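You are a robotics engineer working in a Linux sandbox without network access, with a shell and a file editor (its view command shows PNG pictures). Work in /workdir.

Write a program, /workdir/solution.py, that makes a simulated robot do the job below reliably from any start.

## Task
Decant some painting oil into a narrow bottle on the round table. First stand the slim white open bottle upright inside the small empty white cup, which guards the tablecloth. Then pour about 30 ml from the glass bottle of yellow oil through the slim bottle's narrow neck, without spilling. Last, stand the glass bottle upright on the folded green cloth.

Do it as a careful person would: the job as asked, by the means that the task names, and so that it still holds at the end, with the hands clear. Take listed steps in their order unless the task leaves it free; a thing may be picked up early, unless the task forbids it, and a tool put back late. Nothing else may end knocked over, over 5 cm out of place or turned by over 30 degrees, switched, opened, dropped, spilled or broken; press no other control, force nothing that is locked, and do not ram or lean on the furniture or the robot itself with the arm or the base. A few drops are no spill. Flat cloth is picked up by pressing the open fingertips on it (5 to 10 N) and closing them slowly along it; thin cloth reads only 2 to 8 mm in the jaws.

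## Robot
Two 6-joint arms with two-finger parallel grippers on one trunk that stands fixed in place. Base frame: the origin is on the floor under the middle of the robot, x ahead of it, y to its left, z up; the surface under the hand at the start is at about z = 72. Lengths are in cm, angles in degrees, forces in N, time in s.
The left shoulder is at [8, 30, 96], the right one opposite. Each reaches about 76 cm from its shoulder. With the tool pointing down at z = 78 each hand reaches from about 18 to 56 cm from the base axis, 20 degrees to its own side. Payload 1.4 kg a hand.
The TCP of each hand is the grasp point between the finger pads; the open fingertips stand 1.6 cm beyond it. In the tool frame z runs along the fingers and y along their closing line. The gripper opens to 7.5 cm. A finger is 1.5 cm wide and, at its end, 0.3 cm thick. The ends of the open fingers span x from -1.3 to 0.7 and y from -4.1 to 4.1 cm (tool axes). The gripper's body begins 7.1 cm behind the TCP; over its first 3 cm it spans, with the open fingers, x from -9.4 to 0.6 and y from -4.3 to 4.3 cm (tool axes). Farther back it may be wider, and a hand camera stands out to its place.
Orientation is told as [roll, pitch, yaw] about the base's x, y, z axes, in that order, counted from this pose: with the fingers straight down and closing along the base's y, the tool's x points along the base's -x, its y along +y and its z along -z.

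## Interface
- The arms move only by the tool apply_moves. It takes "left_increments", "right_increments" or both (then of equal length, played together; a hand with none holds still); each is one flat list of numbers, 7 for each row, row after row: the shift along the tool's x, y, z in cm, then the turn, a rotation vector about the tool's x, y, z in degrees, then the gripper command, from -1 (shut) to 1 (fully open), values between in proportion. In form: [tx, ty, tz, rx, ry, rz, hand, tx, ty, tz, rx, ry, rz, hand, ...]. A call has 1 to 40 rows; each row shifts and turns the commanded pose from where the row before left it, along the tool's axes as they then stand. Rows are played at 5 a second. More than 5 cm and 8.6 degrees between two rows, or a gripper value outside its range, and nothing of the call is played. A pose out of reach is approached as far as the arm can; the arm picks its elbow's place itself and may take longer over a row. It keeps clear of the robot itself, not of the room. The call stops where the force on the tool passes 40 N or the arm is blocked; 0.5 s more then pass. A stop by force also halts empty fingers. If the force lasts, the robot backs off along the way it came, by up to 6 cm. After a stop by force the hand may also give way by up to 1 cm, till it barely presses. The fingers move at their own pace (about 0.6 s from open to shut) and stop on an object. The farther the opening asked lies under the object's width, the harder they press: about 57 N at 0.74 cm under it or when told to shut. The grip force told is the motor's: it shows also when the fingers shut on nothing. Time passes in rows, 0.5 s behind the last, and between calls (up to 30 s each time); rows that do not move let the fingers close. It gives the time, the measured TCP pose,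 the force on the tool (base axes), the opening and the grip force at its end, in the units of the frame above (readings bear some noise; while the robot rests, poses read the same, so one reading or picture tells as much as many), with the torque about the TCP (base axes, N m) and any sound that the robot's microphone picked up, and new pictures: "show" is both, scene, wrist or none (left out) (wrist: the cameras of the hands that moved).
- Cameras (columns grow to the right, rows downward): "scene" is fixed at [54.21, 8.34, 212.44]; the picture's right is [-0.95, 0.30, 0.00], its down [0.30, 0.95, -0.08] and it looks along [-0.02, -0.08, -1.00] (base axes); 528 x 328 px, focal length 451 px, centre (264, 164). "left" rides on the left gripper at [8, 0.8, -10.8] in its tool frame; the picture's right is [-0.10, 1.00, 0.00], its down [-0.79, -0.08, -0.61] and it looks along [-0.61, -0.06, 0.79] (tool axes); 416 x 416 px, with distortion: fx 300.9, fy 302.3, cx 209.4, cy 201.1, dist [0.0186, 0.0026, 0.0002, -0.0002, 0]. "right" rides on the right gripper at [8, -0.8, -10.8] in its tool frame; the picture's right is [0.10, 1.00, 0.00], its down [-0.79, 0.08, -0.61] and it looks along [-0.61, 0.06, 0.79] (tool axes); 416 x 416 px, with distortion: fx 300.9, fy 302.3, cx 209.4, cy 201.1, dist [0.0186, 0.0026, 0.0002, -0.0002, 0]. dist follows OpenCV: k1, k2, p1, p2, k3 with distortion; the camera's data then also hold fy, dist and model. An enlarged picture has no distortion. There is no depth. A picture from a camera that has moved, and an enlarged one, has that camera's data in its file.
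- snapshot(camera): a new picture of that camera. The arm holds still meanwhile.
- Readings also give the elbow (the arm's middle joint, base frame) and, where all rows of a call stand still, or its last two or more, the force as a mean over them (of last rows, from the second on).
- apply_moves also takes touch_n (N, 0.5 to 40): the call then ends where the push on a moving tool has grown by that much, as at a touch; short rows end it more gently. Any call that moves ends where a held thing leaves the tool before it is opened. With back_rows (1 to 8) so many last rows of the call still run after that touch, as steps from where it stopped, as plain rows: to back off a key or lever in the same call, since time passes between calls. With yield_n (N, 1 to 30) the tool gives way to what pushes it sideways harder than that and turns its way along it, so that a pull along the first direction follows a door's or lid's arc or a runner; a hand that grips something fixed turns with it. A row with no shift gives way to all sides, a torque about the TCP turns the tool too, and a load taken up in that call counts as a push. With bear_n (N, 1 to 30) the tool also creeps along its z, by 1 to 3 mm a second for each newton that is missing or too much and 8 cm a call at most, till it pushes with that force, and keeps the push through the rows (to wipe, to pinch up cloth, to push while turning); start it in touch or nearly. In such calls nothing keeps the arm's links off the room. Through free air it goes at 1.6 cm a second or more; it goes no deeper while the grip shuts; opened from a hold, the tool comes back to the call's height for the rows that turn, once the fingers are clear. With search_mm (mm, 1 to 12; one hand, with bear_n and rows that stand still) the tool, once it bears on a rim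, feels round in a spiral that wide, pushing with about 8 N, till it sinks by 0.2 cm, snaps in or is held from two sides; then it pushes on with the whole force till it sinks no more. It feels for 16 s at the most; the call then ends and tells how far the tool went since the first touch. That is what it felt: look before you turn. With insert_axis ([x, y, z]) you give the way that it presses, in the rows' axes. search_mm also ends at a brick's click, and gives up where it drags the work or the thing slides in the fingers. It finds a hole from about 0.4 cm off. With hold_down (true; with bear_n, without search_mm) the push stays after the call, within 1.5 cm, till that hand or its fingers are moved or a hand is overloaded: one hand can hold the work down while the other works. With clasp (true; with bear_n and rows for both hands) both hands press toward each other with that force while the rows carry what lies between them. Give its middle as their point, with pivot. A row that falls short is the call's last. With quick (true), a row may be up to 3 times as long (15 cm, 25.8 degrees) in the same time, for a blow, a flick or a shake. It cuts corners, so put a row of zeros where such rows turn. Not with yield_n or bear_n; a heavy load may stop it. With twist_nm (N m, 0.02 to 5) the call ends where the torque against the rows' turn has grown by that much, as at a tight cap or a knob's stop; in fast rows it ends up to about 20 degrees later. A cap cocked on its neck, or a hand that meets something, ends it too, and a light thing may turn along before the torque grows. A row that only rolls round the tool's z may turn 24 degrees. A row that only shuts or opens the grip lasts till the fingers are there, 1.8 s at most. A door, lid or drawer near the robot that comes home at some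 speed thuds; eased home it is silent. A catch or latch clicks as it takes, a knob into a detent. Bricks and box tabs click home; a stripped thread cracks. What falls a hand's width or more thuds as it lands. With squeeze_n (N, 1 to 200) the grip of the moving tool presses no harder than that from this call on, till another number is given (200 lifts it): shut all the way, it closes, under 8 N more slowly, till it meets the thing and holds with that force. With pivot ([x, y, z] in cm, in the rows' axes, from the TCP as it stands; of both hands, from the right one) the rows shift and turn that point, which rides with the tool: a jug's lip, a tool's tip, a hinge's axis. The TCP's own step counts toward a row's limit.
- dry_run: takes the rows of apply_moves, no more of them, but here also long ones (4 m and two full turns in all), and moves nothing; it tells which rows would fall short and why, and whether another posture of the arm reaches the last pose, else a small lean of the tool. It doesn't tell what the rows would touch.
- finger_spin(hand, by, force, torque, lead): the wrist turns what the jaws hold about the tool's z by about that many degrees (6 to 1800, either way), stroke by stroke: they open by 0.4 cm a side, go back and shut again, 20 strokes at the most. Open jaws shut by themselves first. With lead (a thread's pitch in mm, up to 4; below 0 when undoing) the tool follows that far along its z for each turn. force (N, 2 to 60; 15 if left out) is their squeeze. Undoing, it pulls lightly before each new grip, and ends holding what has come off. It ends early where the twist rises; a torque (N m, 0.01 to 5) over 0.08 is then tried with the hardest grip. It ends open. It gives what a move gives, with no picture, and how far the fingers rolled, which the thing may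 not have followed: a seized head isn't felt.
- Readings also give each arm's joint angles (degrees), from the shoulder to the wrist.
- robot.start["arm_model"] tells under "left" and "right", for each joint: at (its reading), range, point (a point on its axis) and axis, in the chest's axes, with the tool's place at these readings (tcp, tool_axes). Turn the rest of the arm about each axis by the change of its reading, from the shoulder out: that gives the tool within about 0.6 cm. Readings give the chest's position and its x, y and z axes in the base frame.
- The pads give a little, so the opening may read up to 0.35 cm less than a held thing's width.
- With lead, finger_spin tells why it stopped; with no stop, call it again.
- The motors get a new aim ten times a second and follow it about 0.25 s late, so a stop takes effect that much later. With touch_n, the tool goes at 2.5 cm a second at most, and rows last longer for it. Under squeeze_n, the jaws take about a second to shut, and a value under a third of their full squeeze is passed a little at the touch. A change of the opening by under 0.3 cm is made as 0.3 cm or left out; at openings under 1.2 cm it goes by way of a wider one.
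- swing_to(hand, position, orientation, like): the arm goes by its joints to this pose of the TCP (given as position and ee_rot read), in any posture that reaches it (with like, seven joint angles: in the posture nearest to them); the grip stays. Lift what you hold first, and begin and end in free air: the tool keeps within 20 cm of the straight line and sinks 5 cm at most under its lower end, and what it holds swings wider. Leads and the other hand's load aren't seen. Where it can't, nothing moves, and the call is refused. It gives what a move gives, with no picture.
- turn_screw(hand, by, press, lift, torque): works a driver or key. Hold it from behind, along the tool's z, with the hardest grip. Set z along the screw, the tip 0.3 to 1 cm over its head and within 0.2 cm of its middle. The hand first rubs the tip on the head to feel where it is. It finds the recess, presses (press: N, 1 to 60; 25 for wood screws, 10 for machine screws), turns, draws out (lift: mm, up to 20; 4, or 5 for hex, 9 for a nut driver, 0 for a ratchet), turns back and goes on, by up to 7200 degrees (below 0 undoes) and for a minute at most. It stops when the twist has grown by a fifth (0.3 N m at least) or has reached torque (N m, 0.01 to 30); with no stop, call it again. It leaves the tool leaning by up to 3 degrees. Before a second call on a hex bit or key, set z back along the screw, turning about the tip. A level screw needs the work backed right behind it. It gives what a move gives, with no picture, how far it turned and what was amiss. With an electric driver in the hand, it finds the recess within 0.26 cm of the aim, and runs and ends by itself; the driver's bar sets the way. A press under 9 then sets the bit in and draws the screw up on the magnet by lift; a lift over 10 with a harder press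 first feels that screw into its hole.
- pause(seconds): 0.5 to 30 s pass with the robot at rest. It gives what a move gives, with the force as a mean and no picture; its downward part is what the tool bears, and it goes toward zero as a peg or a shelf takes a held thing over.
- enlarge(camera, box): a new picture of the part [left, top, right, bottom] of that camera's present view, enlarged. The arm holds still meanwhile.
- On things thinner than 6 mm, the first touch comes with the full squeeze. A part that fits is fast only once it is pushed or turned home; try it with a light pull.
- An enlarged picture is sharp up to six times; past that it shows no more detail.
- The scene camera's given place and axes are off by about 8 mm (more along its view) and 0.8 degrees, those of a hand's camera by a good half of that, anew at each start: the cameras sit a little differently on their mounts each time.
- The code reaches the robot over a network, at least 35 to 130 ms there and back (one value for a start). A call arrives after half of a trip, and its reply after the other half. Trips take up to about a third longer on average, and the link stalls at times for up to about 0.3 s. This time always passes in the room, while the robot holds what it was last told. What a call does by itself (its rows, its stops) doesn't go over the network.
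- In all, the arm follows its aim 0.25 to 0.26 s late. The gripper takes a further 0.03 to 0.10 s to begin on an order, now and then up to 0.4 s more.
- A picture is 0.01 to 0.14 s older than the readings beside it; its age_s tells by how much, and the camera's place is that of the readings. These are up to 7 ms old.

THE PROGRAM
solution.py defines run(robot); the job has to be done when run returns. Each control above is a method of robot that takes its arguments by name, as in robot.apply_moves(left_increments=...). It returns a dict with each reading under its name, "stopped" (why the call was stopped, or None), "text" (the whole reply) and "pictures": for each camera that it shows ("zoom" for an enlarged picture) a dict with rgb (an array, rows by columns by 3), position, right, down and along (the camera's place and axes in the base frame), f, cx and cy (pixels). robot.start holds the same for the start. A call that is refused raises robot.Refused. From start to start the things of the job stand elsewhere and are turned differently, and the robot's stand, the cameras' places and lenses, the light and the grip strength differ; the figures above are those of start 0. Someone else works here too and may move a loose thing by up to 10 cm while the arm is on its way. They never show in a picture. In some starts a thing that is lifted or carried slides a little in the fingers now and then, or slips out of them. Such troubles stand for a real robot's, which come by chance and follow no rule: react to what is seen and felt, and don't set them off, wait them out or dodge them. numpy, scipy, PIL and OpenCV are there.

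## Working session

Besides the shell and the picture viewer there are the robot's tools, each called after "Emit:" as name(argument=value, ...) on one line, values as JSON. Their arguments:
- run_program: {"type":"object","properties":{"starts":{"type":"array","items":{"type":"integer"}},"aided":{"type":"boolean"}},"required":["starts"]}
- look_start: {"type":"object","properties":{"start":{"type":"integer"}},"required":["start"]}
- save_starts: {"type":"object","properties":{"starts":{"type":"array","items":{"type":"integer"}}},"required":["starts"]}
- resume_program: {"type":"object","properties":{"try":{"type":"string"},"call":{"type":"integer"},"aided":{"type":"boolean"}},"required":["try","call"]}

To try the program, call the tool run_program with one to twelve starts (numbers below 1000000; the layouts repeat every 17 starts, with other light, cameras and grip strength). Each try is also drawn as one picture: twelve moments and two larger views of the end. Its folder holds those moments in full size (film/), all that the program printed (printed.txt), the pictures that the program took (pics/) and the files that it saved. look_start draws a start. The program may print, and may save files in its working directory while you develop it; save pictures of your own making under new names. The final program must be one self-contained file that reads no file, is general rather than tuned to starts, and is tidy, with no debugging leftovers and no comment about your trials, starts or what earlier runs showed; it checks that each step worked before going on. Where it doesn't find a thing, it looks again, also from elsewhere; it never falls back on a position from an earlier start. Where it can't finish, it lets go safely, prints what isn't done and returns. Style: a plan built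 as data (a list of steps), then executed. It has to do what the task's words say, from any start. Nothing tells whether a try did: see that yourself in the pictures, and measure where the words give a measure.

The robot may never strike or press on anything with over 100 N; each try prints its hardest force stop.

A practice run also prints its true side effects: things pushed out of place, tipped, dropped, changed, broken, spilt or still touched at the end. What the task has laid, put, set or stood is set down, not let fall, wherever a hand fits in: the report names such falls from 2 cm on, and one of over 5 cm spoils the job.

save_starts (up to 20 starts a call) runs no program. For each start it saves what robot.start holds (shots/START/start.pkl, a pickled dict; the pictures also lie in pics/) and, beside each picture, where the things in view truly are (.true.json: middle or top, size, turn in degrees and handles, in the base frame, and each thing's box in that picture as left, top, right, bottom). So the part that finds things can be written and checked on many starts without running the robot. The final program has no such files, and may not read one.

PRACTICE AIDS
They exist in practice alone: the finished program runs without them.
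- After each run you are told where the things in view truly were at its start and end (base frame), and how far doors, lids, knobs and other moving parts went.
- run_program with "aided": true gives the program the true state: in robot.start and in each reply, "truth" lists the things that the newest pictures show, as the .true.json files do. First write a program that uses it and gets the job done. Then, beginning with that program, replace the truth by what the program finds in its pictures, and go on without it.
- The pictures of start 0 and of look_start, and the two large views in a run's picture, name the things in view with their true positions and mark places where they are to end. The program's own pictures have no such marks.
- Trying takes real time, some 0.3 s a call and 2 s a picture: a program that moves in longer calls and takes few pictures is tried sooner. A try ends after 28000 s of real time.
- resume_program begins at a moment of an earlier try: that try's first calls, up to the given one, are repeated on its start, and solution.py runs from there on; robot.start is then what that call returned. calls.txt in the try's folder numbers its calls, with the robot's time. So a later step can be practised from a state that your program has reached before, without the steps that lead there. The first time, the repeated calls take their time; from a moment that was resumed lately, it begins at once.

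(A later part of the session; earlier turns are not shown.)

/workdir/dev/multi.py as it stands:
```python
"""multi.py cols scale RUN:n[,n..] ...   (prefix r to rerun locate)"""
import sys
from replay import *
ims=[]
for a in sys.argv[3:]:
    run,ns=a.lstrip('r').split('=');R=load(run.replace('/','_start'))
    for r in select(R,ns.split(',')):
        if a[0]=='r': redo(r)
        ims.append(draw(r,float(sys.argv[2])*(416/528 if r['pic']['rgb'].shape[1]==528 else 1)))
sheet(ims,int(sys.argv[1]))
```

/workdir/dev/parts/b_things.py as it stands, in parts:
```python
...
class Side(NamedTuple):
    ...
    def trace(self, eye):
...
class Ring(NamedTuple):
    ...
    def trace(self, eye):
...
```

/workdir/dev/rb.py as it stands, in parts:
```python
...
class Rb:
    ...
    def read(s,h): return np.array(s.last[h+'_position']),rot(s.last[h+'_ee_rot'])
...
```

Emit:
run_program(starts=[147,152,140,141,143,145,146,150,151,153,156,144], aided=true)

```text
start 147: the program ran to its end; ended at 218 s after 149 calls; force stops 0; side effects: none; picture: runs/038_start147/film.png
truly, at the start (base frame, cm): empty varnish bottle middle [70.5, 8.6, 79.5], turned -90.0 degrees; mixing cup top [58.3, 5.7, 72.4], turned -159.0 degrees; linseed oil bottle middle [46.5, -7.6, 79.1], turned 129.0 degrees; folded cleaning cloth middle [62.4, -20.7, 73.0], turned -68.0 degrees; white bottle cap middle [37.5, -9.2, 73.1], turned -135.0 degrees; water tub middle [53.9, -51.9, 78.2], turned -153.0 degrees; mixing cup middle [58.3, 5.7, 75.5], turned -159.0 degrees; paint tube middle [68.8, -41.5, 72.7], turned 130.0 degrees; tube cap middle [72.4, -38.4, 73.1], turned 130.0 degrees; paint tube middle [70.3, -43.2, 72.7], turned 130.0 degrees; tube cap middle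 [73.9, -40.2, 73.1], turned 130.0 degrees; paint tube middle [71.9, -45.0, 72.7], turned 130.0 degrees; narrow white paintbrush middle [76.3, 18.2, 79.2], turned -157.0 degrees; tube cap middle [75.5, -41.9, 73.1], turned 130.0 degrees; paint tube middle [73.2, -46.9, 72.7], turned 130.0 degrees; wide orange flat paintbrush middle [79.6, 25.2, 83.9], turned -107.0 degrees
truly, at the end (base frame, cm): empty varnish bottle middle [58.5, 5.9, 79.9], turned -96.0 degrees; mixing cup top [58.3, 5.7, 72.4], turned -159.0 degrees; linseed oil bottle middle [62.5, -18.6, 81.2], turned 113.0 degrees; folded cleaning cloth middle [62.4, -20.7, 73.0], turned -69.0 degrees; white bottle cap middle [37.5, -9.2, 73.1], turned -135.0 degrees; water tub middle [53.9, -51.9, 78.2], turned -153.0 degrees
truly, parts that move: charcoal box tray slides from 0 (shut) to 82 (open) mm: 0 at the start, 0 to 0 on the way, 0 at the end
done, with about 28 ml poured

start 152: the program ran to its end; ended at 236 s after 160 calls; force stops 0; side effects: none; picture: runs/038_start152/film.png
truly, at the start (base frame, cm): empty varnish bottle middle [60.2, 6.1, 79.5], turned 34.0 degrees; mixing cup top [64.5, 14.3, 72.4], turned 139.0 degrees; linseed oil bottle middle [49.0, 3.5, 79.1], turned -112.0 degrees; folded cleaning cloth middle [54.6, -16.7, 73.0], turned -169.0 degrees; water tub middle [53.9, -44.8, 78.2], turned -153.0 degrees; white bottle cap middle [37.5, -2.1, 73.1], turned -135.0 degrees; mixing cup middle [64.5, 14.3, 75.5], turned 139.0 degrees; paint tube middle [68.8, -34.4, 72.7], turned 130.0 degrees; paint tube middle [70.3, -36.1, 72.7], turned 130.0 degrees; tube cap middle [72.4, -31.4, 73.1], turned 130.0 degrees; paint tube middle [71.9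, -37.9, 72.7], turned 130.0 degrees; tube cap middle [73.9, -33.1, 73.1], turned 130.0 degrees; paint tube middle [73.2, -39.8, 72.7], turned 130.0 degrees; tube cap middle [75.5, -34.9, 73.1], turned 130.0 degrees; red brush pot middle [77.3, 26.7, 77.0], turned -135.0 degrees; paint tube middle [75.0, -41.4, 72.7], turned 130.0 degrees
truly, at the end (base frame, cm): empty varnish bottle middle [62.2, 12.6, 79.9], turned 42.0 degrees; mixing cup top [61.9, 12.7, 72.4], turned 142.0 degrees; linseed oil bottle middle [55.6, -15.1, 81.2], turned -136.0 degrees; folded cleaning cloth middle [54.6, -16.7, 73.0], turned -169.0 degrees; water tub middle [53.9, -44.8, 78.2], turned -153.0 degrees; white bottle cap middle [37.5, -2.1, 73.1], turned -135.0 degrees; mixing cup middle [61.9, 12.7, 75.5], turned 142.0 degrees
truly, parts that move: charcoal box tray slides from 0 (shut) to 82 (open) mm: 0 at the start, 0 to 0 on the way, 0 at the end
done, with about 28 ml poured

start 140: the program ran to its end; ended at 217 s after 138 calls; force stops 0; side effects: none; picture: runs/038_start140/film.png
truly, at the start (base frame, cm): empty varnish bottle middle [72.7, 11.5, 79.5], turned 6.0 degrees; mixing cup top [64.6, 1.1, 72.4], turned 15.0 degrees; linseed oil bottle middle [43.8, -13.4, 79.1], turned 117.0 degrees; folded cleaning cloth middle [60.4, -20.9, 73.0], turned -155.0 degrees; water tub middle [57.4, -48.4, 78.2], turned -153.0 degrees; white bottle cap middle [41.0, -5.7, 73.1], turned -135.0 degrees; paint tube middle [72.3, -37.9, 72.7], turned 130.0 degrees; paint tube middle [73.9, -39.7, 72.7], turned 130.0 degrees; mixing cup middle [64.6, 1.1, 75.5], turned 15.0 degrees; paint tube middle [75.4, -41.4, 72.7], turned 130.0 degrees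; narrow white paintbrush middle [79.8, 21.7, 79.2], turned -157.0 degrees; paint tube middle [76.8, -43.4, 72.7], turned 130.0 degrees; red brush pot middle [80.9, 23.2, 77.0], turned -135.0 degrees; wide orange flat paintbrush middle [83.1, 28.8, 83.9], turned -107.0 degrees; paint tube middle [78.5, -45.0, 72.7], turned 130.0 degrees
truly, at the end (base frame, cm): empty varnish bottle middle [64.3, 1.4, 79.9], turned -6.0 degrees; mixing cup top [64.6, 1.1, 72.4], turned 15.0 degrees; linseed oil bottle middle [60.5, -20.6, 81.2], turned 102.0 degrees; folded cleaning cloth middle [60.4, -20.9, 73.0], turned -155.0 degrees; water tub middle [57.4, -48.4, 78.2], turned -153.0 degrees; white bottle cap middle [41.0, -5.7, 73.1], turned -135.0 degrees
done, with about 30 ml poured

start 141: the program ran to its end; ended at 217 s after 130 calls; force stops 0; side effects: none; picture: runs/038_start141/film.png
truly, at the start (base frame, cm): empty varnish bottle middle [68.7, 16.2, 79.5], turned 4.0 degrees; mixing cup top [62.7, 7.6, 72.4], turned 86.0 degrees; linseed oil bottle middle [61.2, -7.3, 79.1], turned -4.0 degrees; folded cleaning cloth middle [47.7, -21.3, 73.0], turned 141.0 degrees; water tub middle [57.4, -48.4, 78.2], turned -153.0 degrees; white bottle cap middle [41.0, -5.7, 73.1], turned -135.0 degrees; mixing cup middle [62.7, 7.6, 75.5], turned 86.0 degrees; paint tube middle [72.3, -37.9, 72.7], turned 130.0 degrees; paint tube middle [73.9, -39.7, 72.7], turned 130.0 degrees; tube cap middle [75.9, -34.9, 73.1], turned 130.0 degrees; paint tube middle [75.4, -41.4, 72.7], turned 130.0 degrees; tube cap middle [77.5, -36.7, 73.1], turned 130.0 degrees; narrow white paintbrush middle [79.8, 21.7, 79.2], turned -157.0 degrees;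 paint tube middle [76.8, -43.4, 72.7], turned 130.0 degrees; tube cap middle [79.0, -38.4, 73.1], turned 130.0 degrees; red brush pot middle [80.9, 23.2, 77.0], turned -135.0 degrees
truly, at the end (base frame, cm): empty varnish bottle middle [62.6, 7.7, 79.9], turned -4.0 degrees; mixing cup top [62.7, 7.6, 72.4], turned 85.0 degrees; linseed oil bottle middle [48.5, -20.3, 81.2], turned -14.0 degrees; folded cleaning cloth middle [47.7, -21.3, 73.0], turned 141.0 degrees; water tub middle [57.4, -48.4, 78.2], turned -153.0 degrees; white bottle cap middle [41.0, -5.7, 73.1], turned -135.0 degrees
done, with about 31 ml poured

start 143: the program ran to its end; ended at 228 s after 137 calls; force stops 0; side effects: none; picture: runs/038_start143/film.png
truly, at the start (base frame, cm): empty varnish bottle middle [71.0, 14.0, 79.5], turned 169.0 degrees; mixing cup top [62.6, 9.1, 72.4], turned 121.0 degrees; linseed oil bottle middle [47.7, 4.0, 79.1], turned -103.0 degrees; folded cleaning cloth middle [45.8, -22.3, 73.0], turned -114.0 degrees; water tub middle [53.9, -44.8, 78.2], turned -153.0 degrees; white bottle cap middle [37.5, -2.1, 73.1], turned -135.0 degrees; paint tube middle [68.8, -34.4, 72.7], turned 130.0 degrees; mixing cup middle [62.6, 9.1, 75.5], turned 121.0 degrees; paint tube middle [70.3, -36.1, 72.7], turned 130.0 degrees; tube cap middle [72.4, -31.4, 73.1], turned 130.0 degrees; paint tube middle [71.9, -37.9, 72.7], turned 130.0 degrees; narrow white paintbrush middle [76.3, 25.2, 79.2], turned -157.0 degrees; paint tube middle [73.2, -39.8, 72.7], turned 130.0 degrees; red brush pot middle [77.3, 26.7, 77.0], turned -135.0 degrees; paint tube middle [75.0, -41.4, 72.7], turned 130.0 degrees; clear tube tray middle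 [75.9, -42.2, 72.5], turned -140.0 degrees
truly, at the end (base frame, cm): empty varnish bottle middle [63.1, 9.4, 79.9], turned 162.0 degrees; mixing cup top [62.7, 9.0, 72.4], turned 121.0 degrees; linseed oil bottle middle [46.4, -20.5, 81.2], turned -135.0 degrees; folded cleaning cloth middle [45.8, -22.3, 73.0], turned -114.0 degrees; water tub middle [53.9, -44.8, 78.2], turned -153.0 degrees; white bottle cap middle [37.5, -2.1, 73.1], turned -135.0 degrees
truly, parts that move: charcoal box tray slides from 0 (shut) to 82 (open) mm: 0 at the start, 0 to 0 on the way, 0 at the end
done, with about 30 ml poured

start 145: the program ran to its end; ended at 210 s after 139 calls; force stops 0; side effects: none; picture: runs/038_start145/film.png
truly, at the start (base frame, cm): empty varnish bottle middle [56.9, 4.6, 79.5], turned -118.0 degrees; mixing cup top [66.8, 6.7, 72.4], turned -153.0 degrees; linseed oil bottle middle [58.5, -5.9, 79.1], turned -107.0 degrees; folded cleaning cloth middle [62.6, -26.0, 73.0], turned 180.0 degrees; white bottle cap middle [37.5, -9.2, 73.1], turned -135.0 degrees; water tub middle [53.9, -51.9, 78.2], turned -153.0 degrees; paint tube middle [68.8, -41.5, 72.7], turned 130.0 degrees; tube cap middle [72.4, -38.4, 73.1], turned 130.0 degrees; paint tube middle [70.3, -43.2, 72.7], turned 130.0 degrees; mixing cup middle [66.8, 6.7, 75.5], turned -153.0 degrees; tube cap middle [73.9, -40.2, 73.1], turned 130.0 degrees; paint tube middle [71.9, -45.0, 72.7], turned 130.0 degrees; narrow white paintbrush middle [76.3, 18.2, 79.2], turned -157.0 degrees; tube cap middle [75.5, -41.9, 73.1], turned 130.0 degrees; paint tube middle [73.2, -46.9, 72.7], turned 130.0 degrees; red brush pot middle [77.3, 19.7, 77.0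], turned -135.0 degrees
truly, at the end (base frame, cm): empty varnish bottle middle [67.4, 6.4, 79.9], turned -111.0 degrees; mixing cup top [66.8, 6.7, 72.4], turned -153.0 degrees; linseed oil bottle middle [62.7, -24.7, 81.2], turned -123.0 degrees; folded cleaning cloth middle [62.6, -26.0, 73.0], turned 180.0 degrees; white bottle cap middle [37.5, -9.2, 73.1], turned -135.0 degrees; water tub middle [53.9, -51.9, 78.2], turned -153.0 degrees
truly, parts that move: charcoal box tray slides from 0 (shut) to 82 (open) mm: 0 at the start, 0 to 0 on the way, 0 at the end; white box lid turns from 0 (shut) to 170 (open) degrees: -0 at the start, -0 to -0 on the way, -0 at the end
done, with about 28 ml poured

start 146: the program ran to its end; ended at 222 s after 140 calls; force stops 0; side effects: none; picture: runs/038_start146/film.png
truly, at the start (base frame, cm): empty varnish bottle middle [64.2, 6.5, 79.5], turned -136.0 degrees; mixing cup top [61.1, 17.5, 72.4], turned 125.0 degrees; linseed oil bottle middle [45.4, 2.7, 79.1], turned -47.0 degrees; folded cleaning cloth middle [62.2, -19.8, 73.0], turned 130.0 degrees; water tub middle [53.9, -44.8, 78.2], turned -153.0 degrees; mixing cup middle [61.1, 17.5, 75.5], turned 125.0 degrees; white bottle cap middle [37.5, -2.1, 73.1], turned -135.0 degrees; paint tube middle [68.8, -34.4, 72.7], turned 130.0 degrees; paint tube middle [70.3, -36.1, 72.7], turned 130.0 degrees; tube cap middle [72.4, -31.4, 73.1], turned 130.0 degrees; paint tube middle [71.9, -37.9, 72.7], turned 130.0 degrees; tube cap middle [73.9, -33.1, 73.1], turned 130.0 degrees; paint tube middle [73.2, -39.8, 72.7], turned 130.0 degrees; tube cap middle [75.5, -34.9, 73.1], turned 130.0 degrees; red brush pot middle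 [77.3, 26.7, 77.0], turned -135.0 degrees; paint tube middle [75.0, -41.4, 72.7], turned 130.0 degrees
truly, at the end (base frame, cm): empty varnish bottle middle [59.5, 16.0, 79.9], turned -123.0 degrees; mixing cup top [59.3, 16.2, 72.4], turned 123.0 degrees; linseed oil bottle middle [61.7, -17.4, 81.2], turned -79.0 degrees; folded cleaning cloth middle [62.2, -19.8, 73.0], turned 130.0 degrees; water tub middle [53.9, -44.8, 78.2], turned -153.0 degrees; mixing cup middle [59.3, 16.2, 75.5], turned 123.0 degrees; white bottle cap middle [37.5, -2.1, 73.1], turned -135.0 degrees
truly, parts that move: charcoal box tray slides from 0 (shut) to 82 (open) mm: 0 at the start, 0 to 0 on the way, 0 at the end
done, with about 30 ml poured

start 150: the program ran to its end; ended at 312 s after 103 calls; force stops 0; side effects: varnish bottle was dropped, not set down; picture: runs/038_start150/film.png
truly, at the start (base frame, cm): empty varnish bottle middle [68.5, 8.4, 79.5], turned -133.0 degrees; mixing cup top [58.1, 8.1, 72.4], turned 110.0 degrees; linseed oil bottle middle [51.1, -1.1, 79.1], turned 55.0 degrees; folded cleaning cloth middle [60.5, -15.1, 73.0], turned 147.0 degrees; water tub middle [57.4, -48.4, 78.2], turned -153.0 degrees; white bottle cap middle [41.0, -5.7, 73.1], turned -135.0 degrees; mixing cup middle [58.1, 8.1, 75.5], turned 110.0 degrees; paint tube middle [72.3, -37.9, 72.7], turned 130.0 degrees; paint tube middle [73.9, -39.7, 72.7], turned 130.0 degrees; tube cap middle [75.9, -34.9, 73.1], turned 130.0 degrees; paint tube middle [75.4, -41.4, 72.7], turned 130.0 degrees; tube cap middle [77.5, -36.7, 73.1], turned 130.0 degrees; narrow white paintbrush middle [79.8, 21.7, 79.2], turned -157.0 degrees; paint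 tube middle [76.8, -43.4, 72.7], turned 130.0 degrees; red brush pot middle [80.9, 23.2, 77.0], turned -135.0 degrees; wide orange flat paintbrush middle [83.1, 28.8, 83.9], turned -107.0 degrees
truly, at the end (base frame, cm): empty varnish bottle middle [58.8, 9.5, 79.6], turned 175.0 degrees; linseed oil bottle middle [51.1, -1.1, 79.1], turned 55.0 degrees; folded cleaning cloth middle [60.5, -15.1, 73.0], turned 147.0 degrees; water tub middle [57.4, -48.4, 78.2], turned -153.0 degrees; white bottle cap middle [41.0, -5.7, 73.1], turned -135.0 degrees; mixing cup middle [57.1, 8.4, 75.5], turned 108.0 degrees
setback: the slim bottle does not line up with the cup
setback: the cup's rim is not where it was expected
setback: the slim bottle slipped out
setback: the slim bottle is not to be seen
setback: the slim bottle is not to be seen
setback: the slim bottle is not to be seen
setback: the slim bottle is not to be seen
setback: the slim bottle is not to be seen
not done: find the things; pick up the slim bottle; stand the slim bottle in the cup; see that it stands upright; pick up the oil bottle; pour 30 ml into the slim bottle; stand the oil bottle on the cloth; take the hands clear

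start 151: the program ran to its end; ended at 213 s after 146 calls; force stops 0; side effects: none; picture: runs/038_start151/film.png
truly, at the start (base frame, cm): empty varnish bottle middle [65.5, 15.2, 79.5], turned -127.0 degrees; mixing cup top [61.4, 6.1, 72.4], turned 122.0 degrees; linseed oil bottle middle [49.5, 0.4, 79.1], turned 160.0 degrees; folded cleaning cloth middle [58.4, -16.3, 73.0], turned 169.0 degrees; water tub middle [53.9, -44.8, 78.2], turned -153.0 degrees; white bottle cap middle [37.5, -2.1, 73.1], turned -135.0 degrees; paint tube middle [68.8, -34.4, 72.7], turned 130.0 degrees; mixing cup middle [61.4, 6.1, 75.5], turned 122.0 degrees; paint tube middle [70.3, -36.1, 72.7], turned 130.0 degrees; tube cap middle [72.4, -31.4, 73.1], turned 130.0 degrees; paint tube middle [71.9, -37.9, 72.7], turned 130.0 degrees; tube cap middle [73.9, -33.1, 73.1], turned 130.0 degrees; narrow white paintbrush middle [76.3, 25.2, 79.2], turned -157.0 degrees; paint tube middle [73.2, -39.8, 72.7], turned 130.0 degrees; tube cap middle [75.5, -34.9, 73.1], turned 130.0 degrees; red brush pot middle [77.3, 26.7, 77.0], turned -135.0 degrees
truly, at the end (base frame, cm): empty varnish bottle middle [61.9, 6.0, 79.9], turned -154.0 degrees; mixing cup top [61.4, 6.1, 72.4], turned 122.0 degrees; linseed oil bottle middle [59.2, -14.3, 81.2], turned 139.0 degrees; folded cleaning cloth middle [58.4, -16.3, 73.0], turned 169.0 degrees; water tub middle [53.9, -44.8, 78.2], turned -153.0 degrees; white bottle cap middle [37.5, -2.1, 73.1], turned -135.0 degrees
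done, with about 28 ml poured

start 153: the program ran to its end; ended at 210 s after 142 calls; force stops 0; side effects: none; picture: runs/038_start153/film.png
truly, at the start (base frame, cm): empty varnish bottle middle [68.7, 18.0, 79.5], turned -38.0 degrees; mixing cup top [59.4, 11.3, 72.4], turned -166.0 degrees; linseed oil bottle middle [46.6, 9.3, 79.1], turned 124.0 degrees; folded cleaning cloth middle [54.2, -10.3, 73.0], turned -43.0 degrees; water tub middle [50.3, -41.3, 78.2], turned -153.0 degrees; mixing cup middle [59.4, 11.3, 75.5], turned -166.0 degrees; paint tube middle [65.2, -30.9, 72.7], turned 130.0 degrees; paint tube middle [66.8, -32.6, 72.7], turned 130.0 degrees; white bottle cap middle [33.9, 1.4, 73.1], turned -135.0 degrees; tube cap middle [68.8, -27.8, 73.1], turned 130.0 degrees; paint tube middle [68.4, -34.3, 72.7], turned 130.0 degrees; narrow white paintbrush middle [72.8, 28.8, 79.2], turned -157.0 degrees; tube cap middle [70.4, -29.6, 73.1], turned 130.0 degrees; paint tube middle [69.7, -36.3, 72.7], turned 130.0 degrees; tube cap middle [72.0, -31.3, 73.1], turned 130.0 degrees; red brush pot middle [73.8, 30.3, 77.0], turned -135.0 degrees
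truly, at the end (base frame, cm): empty varnish bottle middle [60.2, 10.7, 79.9], turned -46.0 degrees; mixing cup top [59.4, 11.3, 72.4], turned -166.0 degrees; linseed oil bottle middle [55.1, -9.2, 81.2], turned 113.0 degrees; folded cleaning cloth middle [54.2, -10.3, 73.0], turned -43.0 degrees; water tub middle [50.3, -41.3, 78.2], turned -153.0 degrees; white bottle cap middle [33.9, 1.4, 73.1], turned -135.0 degrees; mixing cup middle [59.4, 11.3, 75.5], turned -166.0 degrees; paint tube middle [65.2, -30.9, 72.7], turned 130.0 degrees; paint tube middle [66.8, -32.6, 72.7], turned 130.0 degrees
truly, parts that move: charcoal box tray slides from 0 (shut) to 82 (open) mm: 0 at the start, 0 to 0 on the way, 0 at the end
done, with about 29 ml poured

start 156: the program ran to its end; ended at 306 s after 175 calls; force stops 0; side effects: none; picture: runs/038_start156/film.png
truly, at the start (base frame, cm): empty varnish bottle middle [70.9, 10.9, 79.5], turned -58.0 degrees; mixing cup top [58.3, 5.4, 72.4], turned -126.0 degrees; linseed oil bottle middle [63.1, -6.2, 79.1], turned -171.0 degrees; folded cleaning cloth middle [50.9, -23.2, 73.0], turned -27.0 degrees; water tub middle [57.4, -48.4, 78.2], turned -153.0 degrees; white bottle cap middle [41.0, -5.7, 73.1], turned -135.0 degrees; mixing cup middle [58.3, 5.4, 75.5], turned -126.0 degrees; paint tube middle [72.3, -37.9, 72.7], turned 130.0 degrees; paint tube middle [73.9, -39.7, 72.7], turned 130.0 degrees; tube cap middle [75.9, -34.9, 73.1], turned 130.0 degrees; paint tube middle [75.4, -41.4, 72.7], turned 130.0 degrees; tube cap middle [77.5, -36.7, 73.1], turned 130.0 degrees; narrow white paintbrush middle [79.8, 21.7, 79.2], turned -157.0 degrees; paint tube middle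 [76.8, -43.4, 72.7], turned 130.0 degrees; tube cap middle [79.0, -38.4, 73.1], turned 130.0 degrees; red brush pot middle [80.9, 23.2, 77.0], turned -135.0 degrees
truly, at the end (base frame, cm): empty varnish bottle middle [58.7, 5.4, 79.9], turned -66.0 degrees; mixing cup top [58.3, 5.4, 72.4], turned -126.0 degrees; linseed oil bottle middle [50.5, -22.2, 81.2], turned 174.0 degrees; folded cleaning cloth middle [50.9, -23.2, 73.0], turned -27.0 degrees; water tub middle [57.4, -48.4, 78.2], turned -153.0 degrees; white bottle cap middle [41.0, -5.7, 73.1], turned -135.0 degrees
truly, parts that move: charcoal box tray slides from 0 (shut) to 82 (open) mm: 0 at the start, 0 to 0 on the way, 0 at the end
done, with about 27 ml poured

start 144: the program ran to its end; ended at 228 s after 138 calls; force stops 0; side effects: none; picture: runs/038_start144/film.png
truly, at the start (base frame, cm): empty varnish bottle middle [69.3, 7.9, 79.5], turned 149.0 degrees; mixing cup top [58.1, 9.7, 72.4], turned 16.0 degrees; linseed oil bottle middle [51.1, 1.5, 79.1], turned 145.0 degrees; folded cleaning cloth middle [48.6, -22.4, 73.0], turned -66.0 degrees; water tub middle [53.9, -44.8, 78.2], turned -153.0 degrees; mixing cup middle [58.1, 9.7, 75.5], turned 16.0 degrees; white bottle cap middle [37.5, -2.1, 73.1], turned -135.0 degrees; paint tube middle [68.8, -34.4, 72.7], turned 130.0 degrees; paint tube middle [70.3, -36.1, 72.7], turned 130.0 degrees; tube cap middle [72.4, -31.4, 73.1], turned 130.0 degrees; paint tube middle [71.9, -37.9, 72.7], turned 130.0 degrees; tube cap middle [73.9, -33.1, 73.1], turned 130.0 degrees; narrow white paintbrush middle [76.3, 25.2, 79.2], turned -157.0 degrees; paint tube middle [73.2, -39.8, 72.7], turned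 130.0 degrees; tube cap middle [75.5, -34.9, 73.1], turned 130.0 degrees; red brush pot middle [77.3, 26.7, 77.0], turned -135.0 degrees
truly, at the end (base frame, cm): empty varnish bottle middle [58.3, 9.6, 79.9], turned 178.0 degrees; mixing cup top [58.1, 9.7, 72.4], turned 16.0 degrees; linseed oil bottle middle [48.8, -21.4, 81.2], turned 117.0 degrees; folded cleaning cloth middle [48.6, -22.4, 73.0], turned -66.0 degrees; water tub middle [53.9, -44.8, 78.2], turned -153.0 degrees; white bottle cap middle [37.5, -2.1, 73.1], turned -135.0 degrees; mixing cup middle [58.1, 9.7, 75.5], turned 16.0 degrees
truly, parts that move: charcoal box tray slides from 0 (shut) to 82 (open) mm: 0 at the start, 0 to 0 on the way, 0 at the end
done, with about 27 ml poured
```

```bash
cd /workdir/dev; grep -v ' GAP ' ../runs/038_start150/trace.txt | cut -c1-190 | sed -n '14,125p'
```

```text
6 t17   see SLIM sc 0.75 q 0.96 (0.96 0.80 0.75) d [-0.26  0.1   0.87] lean [-1.6  1.2 -0. ] true-place [ 0.96  0.23 -1.97]
7 t20 l 4 at [64.1  9.4 88. ] err [ 0.17 -0.01  0.62] dq [ 0.  -0.5 -0.2 -0.1  0.1  0.1] sl 29 op 7.50
8 t20   see SLIM sc 0.65 q 0.97 (0.97 0.14 0.97) d [ 0.14 -0.34  0.11] lean [-0.   0.4 -0. ] true-place [ 0.82  0.57 -2.08]
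9 t22 l 5 at [67.8  7.9 84.5] err [0.15 0.07 0.24] dq [ 0.1 -0.1  0.  -0.3  0.  -0. ] sl 21 op 7.50
10 t22   see SLIM sc 0.45 q 0.90 (0.18 0.68 0.90 0.49 0.92) d [ 0.15 -0.48 -0.07] lean [0.1 0.  0. ] true-place [ 0.67  1.05 -2.02]
11 t24 l 1 at [67.8  7.3 84.4] err [-0.01 -0.03  0.15] dq [-0.  -0.1 -0.2  0.4 -0.  -0. ] sl 20 op 7.50
12 t28 GRIP 2.92 [ 0.   -0.04 10.27] bend [-0.14  6.6   1.08]
13 t32 l 14 at [67.7  7.4 94.8] err [-0.12  0.02 -0.45] dq [-0.   0.1  0.5 -0.1 -0.   0. ] sl 13 op 2.90 T [68.3  8.5 87.8] 1
13 t32 ## stand the slim bottle in the cup
14 t40 l 30 at [51.6 17.9 85.8] err [-0.18 -0.03 -0.36] dq [-0.1  0.5 -0.1  0.4  0.1 -0.2] sl 32 op 2.90 T [49.4 19.3 80.3] 27
15 t40 watch 0.69 0.77 0.83 oil  [50.3 -2.2]e[0.8 1.1] cup [57.3  6.8]e[0.8 1.3] gree [ 59.8 -15.7]e[0.7 0.6]
16 t40   inhand true-own [-0.48 -0.7  -3.22] tilt 27 own 30
16 t40   see CUP sc 0.80 q 0.74 (0.13 0.74 0.74 0.47) d [0.96 0.99 0.65] lean [ 0.6 -0.7  0. ] true-place [-0.19  0.26 -0.65]
17 t40   inhand true-own [-0.53 -0.77 -3.2 ] tilt 27 own 30
17 t40   flanks q 1.00 foot [ 0.29 -0.09 -0.04] d [ 0.08 -0.12 -0.04]
18 t46 l 18 at [58.4  8.  93. ] err [0.1  0.07 0.15] dq [ 0.2  0.  -0.4  0.3 -0.3  0.2] sl 34 op 2.88 T [59.2  9.  85.6] 3
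19 t46   inhand true-own [-0.28 -1.32 -4.61] tilt 3 own 0
19 t46   flanks q 0.90 foot [ 0.39 -0.09  0.01] d [ 0.09 -0.07  0.  ]
20 t49 l 11 at [58.6  7.8 87.4] err [ 0.28 -0.04  1.02] dq [-0.  -0.9  0.1 -0.6  0.3 -0.1] sl 37 op 2.88 T [59.2  8.9 79.9] 1
21 t49   inhand true-own [ 0.06 -1.25 -4.68] tilt 1 own 1
21 t49 SLID slim bottle [-0.22  0.06 -0.01] 3.22
21 t49   flanks q 0.92 foot [ 0.79 -0.01  0.03] d [ 0.22 -0.07  0.01]
21 t49   see RIM sc 0.92 q 0.91 (0.15 0.91) d [-0.78 -0.59  1.57] lean [-0.2  0.1  0. ] true-place [ 0.78  0.95 -2.23]
22 t51 l 3 at [58.3  7.1 87.4] err [ 0.59 -0.03  0.99] dq [ 0.1 -0.4 -0.3 -1.2  0.4  0.4] sl 39 op 2.88 T [59.2  8.5 79.9] 2
23 t51   inhand true-own [-0.24 -1.54 -4.7 ] tilt 2 own 2
23 t51   flanks q 0.88 foot [0.56 0.05 0.03] d [ 0.02 -0.02  0.  ]
23 t51   see RIM sc 0.84 q 0.92 (0.75 0.92) d [-0.3  -0.28  0.03] lean [-0.4  0.2  0. ] true-place [ 1.08  1.23 -2.26]
24 t53 l 2 at [58.   6.8 87.4] err [ 0.63 -0.06  1.04] dq [ 0.1 -0.4 -0.2 -1.6  0.3  0.1] sl 39 op 2.88 T [59.   8.2 79.9] 1
25 t53   inhand true-own [-0.25 -1.62 -4.74] tilt 1 own 2
25 t53 SLID slim bottle [0.   0.03 0.  ] 3.67
25 t53   flanks q 0.82 foot [0.66 0.   0.03] d [-0.   -0.03 -0.  ]
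25 t53   see RIM sc 0.94 q 0.85 (0.85 0.85 0.85 0.83 0.56) d [-0.2  -0.    0.04] lean [-0.2  0.1  0. ] true-place [ 1.28  1.24 -2.3 ]
26 t55 l 2 at [57.7  6.8 87.4] err [ 0.47 -0.02  1.03] dq [ 0.1 -0.6  0.1 -1.7  0.3  0. ] sl 41 op 2.88 T [58.8  8.1 79.9] 2
27 t55   inhand true-own [-0.46 -1.56 -4.77] tilt 2 own 2
27 t55   flanks q 0.77 foot [0.4  0.   0.02] d [ 0.03 -0.01  0.  ]
27 t55   see RIM sc 0.93 q 0.96 (0.96 0.96) d [ 0.23 -0.21 -0.07] lean [-0.3  0.2  0. ] true-place [ 1.05  1.45 -2.23]
28 t56 l 1 at [58.   6.4 87.4] err [ 0.54 -0.16  1.01] dq [ 0.  -0.3 -0.3 -1.4  0.1  0.1] sl 41 op 2.88 T [59.   7.8 79.9] 2
29 t56   inhand true-own [-0.35 -1.59 -4.74] tilt 2 own 2
29 t56   flanks q 0.77 foot [ 0.62 -0.06  0.03] d [ 0.04 -0.02  0.  ]
29 t56   see RIM sc 0.84 q 0.99 (0.89 0.99) d [ 0.    0.01 -0.02] lean [-0.3  0.3  0. ] true-place [ 1.05  1.44 -2.21]
30 t58 l 1 at [57.9  6.4 87.4] err [ 0.52 -0.21  0.98] dq [-0.  -0.3 -0.3 -1.5  0.1  0. ] sl 41 op 2.88 T [59.   7.8 79.9] 2
31 t58   inhand true-own [-0.35 -1.64 -4.71] tilt 2 own 2
31 t58   flanks q 0.81 foot [ 0.64 -0.06  0.03] d [ 0.04 -0.01  0.  ]
31 t58   see RIM sc 0.85 q 1.00 (1.00 0.92) d [-0.03 -0.04 -0.02] lean [-0.3  0.2  0. ] true-place [ 1.08  1.49 -2.19]
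32 t59 l 1 at [57.9  6.4 87.3] err [ 0.52 -0.18  0.95] dq [ 0.  -0.3 -0.3 -1.3  0.1  0.1] sl 41 op 2.88 T [59.   7.8 79.9] 2
32 t59 ## setback: the slim bottle does not line up with the cup
32 t59 ## free the hands after a setback
33 t61 MOVED mixing cup [58.3  8.2 75.5] -> [57.5  8.3 75.5] tilt 0
33 t61 l 5 at [56.2  6.8 87.8] err [-1.14  0.26 -2.55] dq [-0.   1.4  0.4  2.8 -0.6 -0.3] sl 40 op 2.88 T [56.7  8.3 80.3] 4
35 t74 l 46 at [36.1 21.2 92.6] err [-1.1   0.25 -1.71] dq [-0.3  0.6  0.9  2.7 -0.6 -0.3] sl 24 op 2.88 T [36.5 22.7 85.3] 7
36 t77 r 11 at [ 30.9 -33.   99. ] err [-0.1   0.    0.01] dq [ 0.2 -0.2  0.2  0.1 -0.3  0.2] sl 10 op 7.50
36 t77 ## stand the slim bottle in the cup
38 t89 l 46 at [51.  17.9 87.5] err [-0.68  0.05 -0.78] dq [-0.2  1.  -0.4  1.8  0.2 -0.4] sl 31 op 2.88 T [47.9 19.7 82.3] 37
39 t89 watch 0.70 0.75 0.83 oil  [51.3 -1.2]e[-0.2  0.1] cup [57.7  8.2]e[-0.2  0.1] gree [ 60.8 -14.7]e[-0.3 -0.4]
40 t89   inhand true-own [-0.65 -0.74 -3.52] tilt 37 own 38
40 t89   see CUP sc 0.70 q 0.67 (0.66 0.67 0.66 0.52 0.66) d [-0.09  0.06  0.45] lean [-0.8 -0.3 -0. ] true-place [-0.13  0.03 -0.45]
41 t89   inhand true-own [-0.71 -0.69 -3.52] tilt 37 own 39
41 t89   flanks q 0.97 foot [ 0.35 -0.09  0.02] d [-0.    0.02  0.  ]
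42 t98 l 27 at [57.1  8.3 91.5] err [-0.66  0.13 -1.08] dq [-0.1  0.2  0.5  1.5 -0.2  0.1] sl 40 op 2.88 T [57.7  9.3 84. ] 1
43 t98   inhand true-own [-0.59 -1.12 -4.76] tilt 1 own 2
43 t98   flanks q 0.91 foot [ 0.33 -0.09  0.01] d [ 0.    0.03 -0.  ]
44 t101 l 11 at [58.3  7.9 87.4] err [ 0.52 -0.22  1.32] dq [ 0.  -0.7 -0.3 -1.1 -0.  -0.1] sl 42 op 2.88 T [58.9  9.1 80. ] 5
45 t101   inhand true-own [ 0.02 -1.27 -4.67] tilt 5 own 2
45 t101 SLID slim bottle [-0.12  0.05 -0.  ] 5.56
45 t101   flanks q 0.84 foot [1.11 0.13 0.08] d [ 0.12 -0.06  0.01]
45 t101   see RIM sc 0.57 q 0.74 (0.00 0.39 0.74 0.62 0.39) d [-0.01 -2.25  1.23] lean [-0.  -0.1  0. ] true-place [-0.02  2.38 -1.68]
46 t103 l 6 at [58.6  5.9 87.5] err [0.73 0.14 1.3 ] dq [ 0.2 -0.4 -0.4 -1.7  0.7  0.8] sl 42 op 2.88 T [59.3  7.8 80. ] 11
47 t103   inhand true-own [ 0.1  -1.76 -4.75] tilt 11 own 3
47 t103 SLID slim bottle [-0.1   0.03 -0.01] 8.30
47 t103   flanks q 0.79 foot [ 1.58 -0.18  0.18] d [ 0.1  -0.03  0.01]
47 t103   see RIM sc 0.71 q 0.71 (0.72 0.71 0.71 0.71 0.64) d [-0.89  0.35  0.57] lean [ 0.1  0.  -0. ] true-place [ 0.87  2.02 -2.25]
48 t105 l 3 at [57.6  6.  87.6] err [ 0.51 -0.06  1.24] dq [-0.  -0.4 -0.4 -1.5  0.5  0.5] sl 32 op 2.88 T [58.9  7.8 80. ] 10
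49 t105   inhand true-own [-0.65 -1.87 -4.88] tilt 10 own 2
49 t105 SLID slim bottle [-0.07 -0.   -0.01] 3.91
49 t105   flanks q 0.69 foot [ 0.77 -0.38  0.07] d [0.07 0.01 0.  ]
49 t105   see RIM sc 0.30 q 0.80 (0.61 0.51 0.48 0.80 0.57) d [-0.4   0.14  0.65] lean [ 0.1 -0.1  0. ] true-place [ 1.27  1.88 -2.9 ]
50 t107 l 2 at [57.2  6.2 87.6] err [ 0.42 -0.01  1.17] dq [ 0.1 -0.6 -0.3 -1.   0.1  0.3] sl 24 op 2.88 T [58.7  7.7 80. ] 9
51 t107   inhand true-own [-1.04 -1.85 -4.88] tilt 9 own 2
51 t107   flanks q 0.52 foot [-0.71 -0.21 -0.  ] d [-0.1   0.09 -0.  ]
51 t107   see RIM sc 0.23 q 0.57 (0.30 0.31 0.52 0.38 0.57) d [-0.49 -1.31  0.87] lean [-0.1  0.1  0. ] true-place [ 1.75  3.19 -3.78]
51 t107 ## setback: the cup's rim is not where it was expected
51 t107 ## free the hands after a setback
52 t110 l 5 at [56.   6.2 87.7] err [-0.76  0.03 -2.36] dq [-0.1  1.3  0.5  2.1 -0.6 -0.4] sl 30 op 2.88 T [56.8  7.7 80.1] 12
54 t124 l 51 at [36.3 20.2 93.3] err [-0.79 -0.26 -0.94] dq [-0.2  0.3  0.9  1.8  0.  -0.4] sl 19 op 2.88 T [37.1 20.  86.9] 3
54 t124 ## stand the slim bottle in the cup
56 t136 l 48 at [50.4 17.7 88.2] err [-0.51 -0.04 -0.8 ] dq [ 0.1  1.2 -0.6  1.6 -0.7 -0.4] sl 33 op 2.88 T [46.2 20.2 84.5] 61
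57 t136 watch 0.70 0.75 0.83 oil  [51.2 -1.1]e[-0.1 -0. ] cup [57.3  8.5]e[-0.1 -0. ] gree [ 60.7 -14.6]e[-0.2 -0.5]
58 t136   inhand true-own [-0.85 -1.03 -3.32] tilt 61 own 56
58 t136   see CUP sc 0.61 q 0.66 (0.66 0.66 0.66 0.44 0.66) d [ 0.07 -0.15  0.32] lean [-0.   0.1 -0. ] true-place [-0.2   0.12 -0.32]
59 t136   inhand true-own [-0.84 -1.02 -3.32] tilt 61 own 56
59 t136 SLID slim bottle [ 0.03 -0.18 -0.01] 3.59
59 t136   flanks q 0.88 foot [ 0.61 -0.62  0.1 ] d [-0.03  0.2   0.02]
61 t147    TEXT stopped in row 10 (left hand): the held thing left the tool; the commanded pose is now the measured one
61 t147 l 39 at [57.4  8.2 97.8] err [-0.16  0.23  5.3 ] dq [ 0.2 -7.2 -3.2 12.9  0.4  0.2] sl 24 op 0.00
61 t147 ## setback: the slim bottle slipped out
61 t147 ## free the hands after a setback
63 t156 l 31 at [30.3 32.8 98.9] err [-0.72 -0.15 -0.1 ] dq [ 0.2 -0.4  0.6  1.1 -0.5 -0.1] sl 17 op 7.50
63 t156 ## find the things
66 t164 l 15 at [37.8 15.  99.4] err [-0.21  0.26 -0.41] dq [0.2 0.6 0.  0.8 0.1 0.2] sl 24 op 7.50
68 t169 l 15 at [30.9 33.  99.2] err [-0.07 -0.04  0.19] dq [-0.1 -0.6  0.1 -0.  -0.   0.1] sl 17 op 7.50
69 t178 r 27 at [32.2  5.2 96.6] err [ 0.1  -0.05 -0.07] dq [-0.2 -0.1  0.3 -0.4  0.1 -0.3] sl 12 op 7.50
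71 t185 r 27 at [ 30.9 -33.1  99.1] err [-0.1  -0.06  0.13] dq [ 0.1 -0.  -0.2  0.4 -0.4  0.3] sl 10 op 7.50
71 t185 survey 0.40 0.40 0.19 0.36 oil  [51.3 -1.2]e[-0.2  0.1] cup [57.4  8.4]e[-0.3  0. ] gree [ 60.8 -14.7]e[-0.3 -0.4]
71 t185 ## setback: the slim bottle is not to be seen
71 t185 ## free the hands after a setback
71 t185 ## find the things
74 t196 l 15 at [37.9 14.8 99.5] err [-0.11  0.05 -0.34] dq [-0.   0.6 -0.1  0.5  0.1 -0.2] sl 24 op 7.50
76 t200 l 15 at [31.  32.9 99.1] err [ 0.   -0.1   0.11] dq [-0.1 -0.6  0.3 -0.3 -0.1 -0.1] sl 17 op 7.50
77 t210 r 27 at [32.2  5.3 96.5] err [ 0.12 -0.   -0.13] dq [-0.3  0.1  0.1 -0.3  0.4 -0.3] sl 12 op 7.50
79 t216 r 27 at [ 30.9 -32.9  99.1] err [-0.11  0.14  0.06] dq [ 0.4 -0.  -0.1  0.4 -0.3  0.3] sl 10 op 7.50
79 t216 survey 0.40 0.39 0.20 0.36 oil  [51.3 -1.2]e[-0.2  0.1] cup [57.4  8.4]e[-0.3  0. ] gree [ 60.8 -14.7]e[-0.3 -0.4]
79 t216 ## setback: the slim bottle is not to be seen
```

```bash
cd /workdir/dev; python multi.py 5 0.95 038/150=10,17,19,21,41 038/147=17,20 038/140=17 038/145=17 038/153=17; python - <<'E'
import glob,re,numpy as np
for f in sorted(glob.glob('/workdir/runs/03[4-8]*/trace.txt')):
    L=open(f).read().split('\n');z={}
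    for l in L:
        m=re.search(r'see (SLIM|CUP|RIM) .*true-place \[(.*)\]',l)
        if m:
            if m[1]=='SLIM' or m[1] not in z: z[m[1]]=[float(x) for x in m[2].split()][2]
            if m[1]=='RIM': break
        m=re.search(r'inhand true-own \[(.*)\]',l)
        if m: z['own']=float(m[1].split()[2])
    print(f.split('/')[-2][:3]+f.split('/')[-2][9:],*['%5.1f'%z.get(k,9) for k in('SLIM','CUP','RIM','own')],end=' | ')
E
```

```text
0341   1.7   0.7   1.4   1.4 | 034112  -1.2  -0.6  -1.4  -1.1 | 034120   1.5   0.5   1.3   1.6 | 034137   1.8   0.6   1.4   0.6 | 035112  -1.2  -0.6  -1.3  -1.1 | 035128  -0.6  -0.4  -1.0  -0.7 | 035135  -0.5  -0.3  -1.1  -3.0 | 036125  -0.4  -0.1  -0.8  -2.0 | 036131   0.3   0.2   0.2   0.4 | 036132  -0.4  -0.4  -1.1  -0.7 | 036135  -0.7  -0.3  -1.1  -0.7 | 037121   0.3   0.0  -1.2   0.4 | 037130   1.4   0.2  -0.8   1.6 | 038140   1.2   0.1   0.7   1.1 | 038141   0.2  -0.2  -0.2   0.1 | 038143  -0.8  -0.3  -1.1  -0.8 | 038144   0.5  -0.1   0.2   0.5 | 038145  -0.7  -0.4  -1.0  -0.8 | 038146  -1.2  -0.5  -1.3  -1.1 | 038147   1.3   0.3   1.0   1.4 | 038150  -2.0  -0.7  -2.2  -4.7 | 038151  -0.1  -0.1  -0.4  -0.2 | 038152  -0.8  -0.3  -0.9  -0.7 | 038153  -0.2   0.1   0.2  -0.3 | 038156  -0.2  -0.2  -0.5  -0.1 | 
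```

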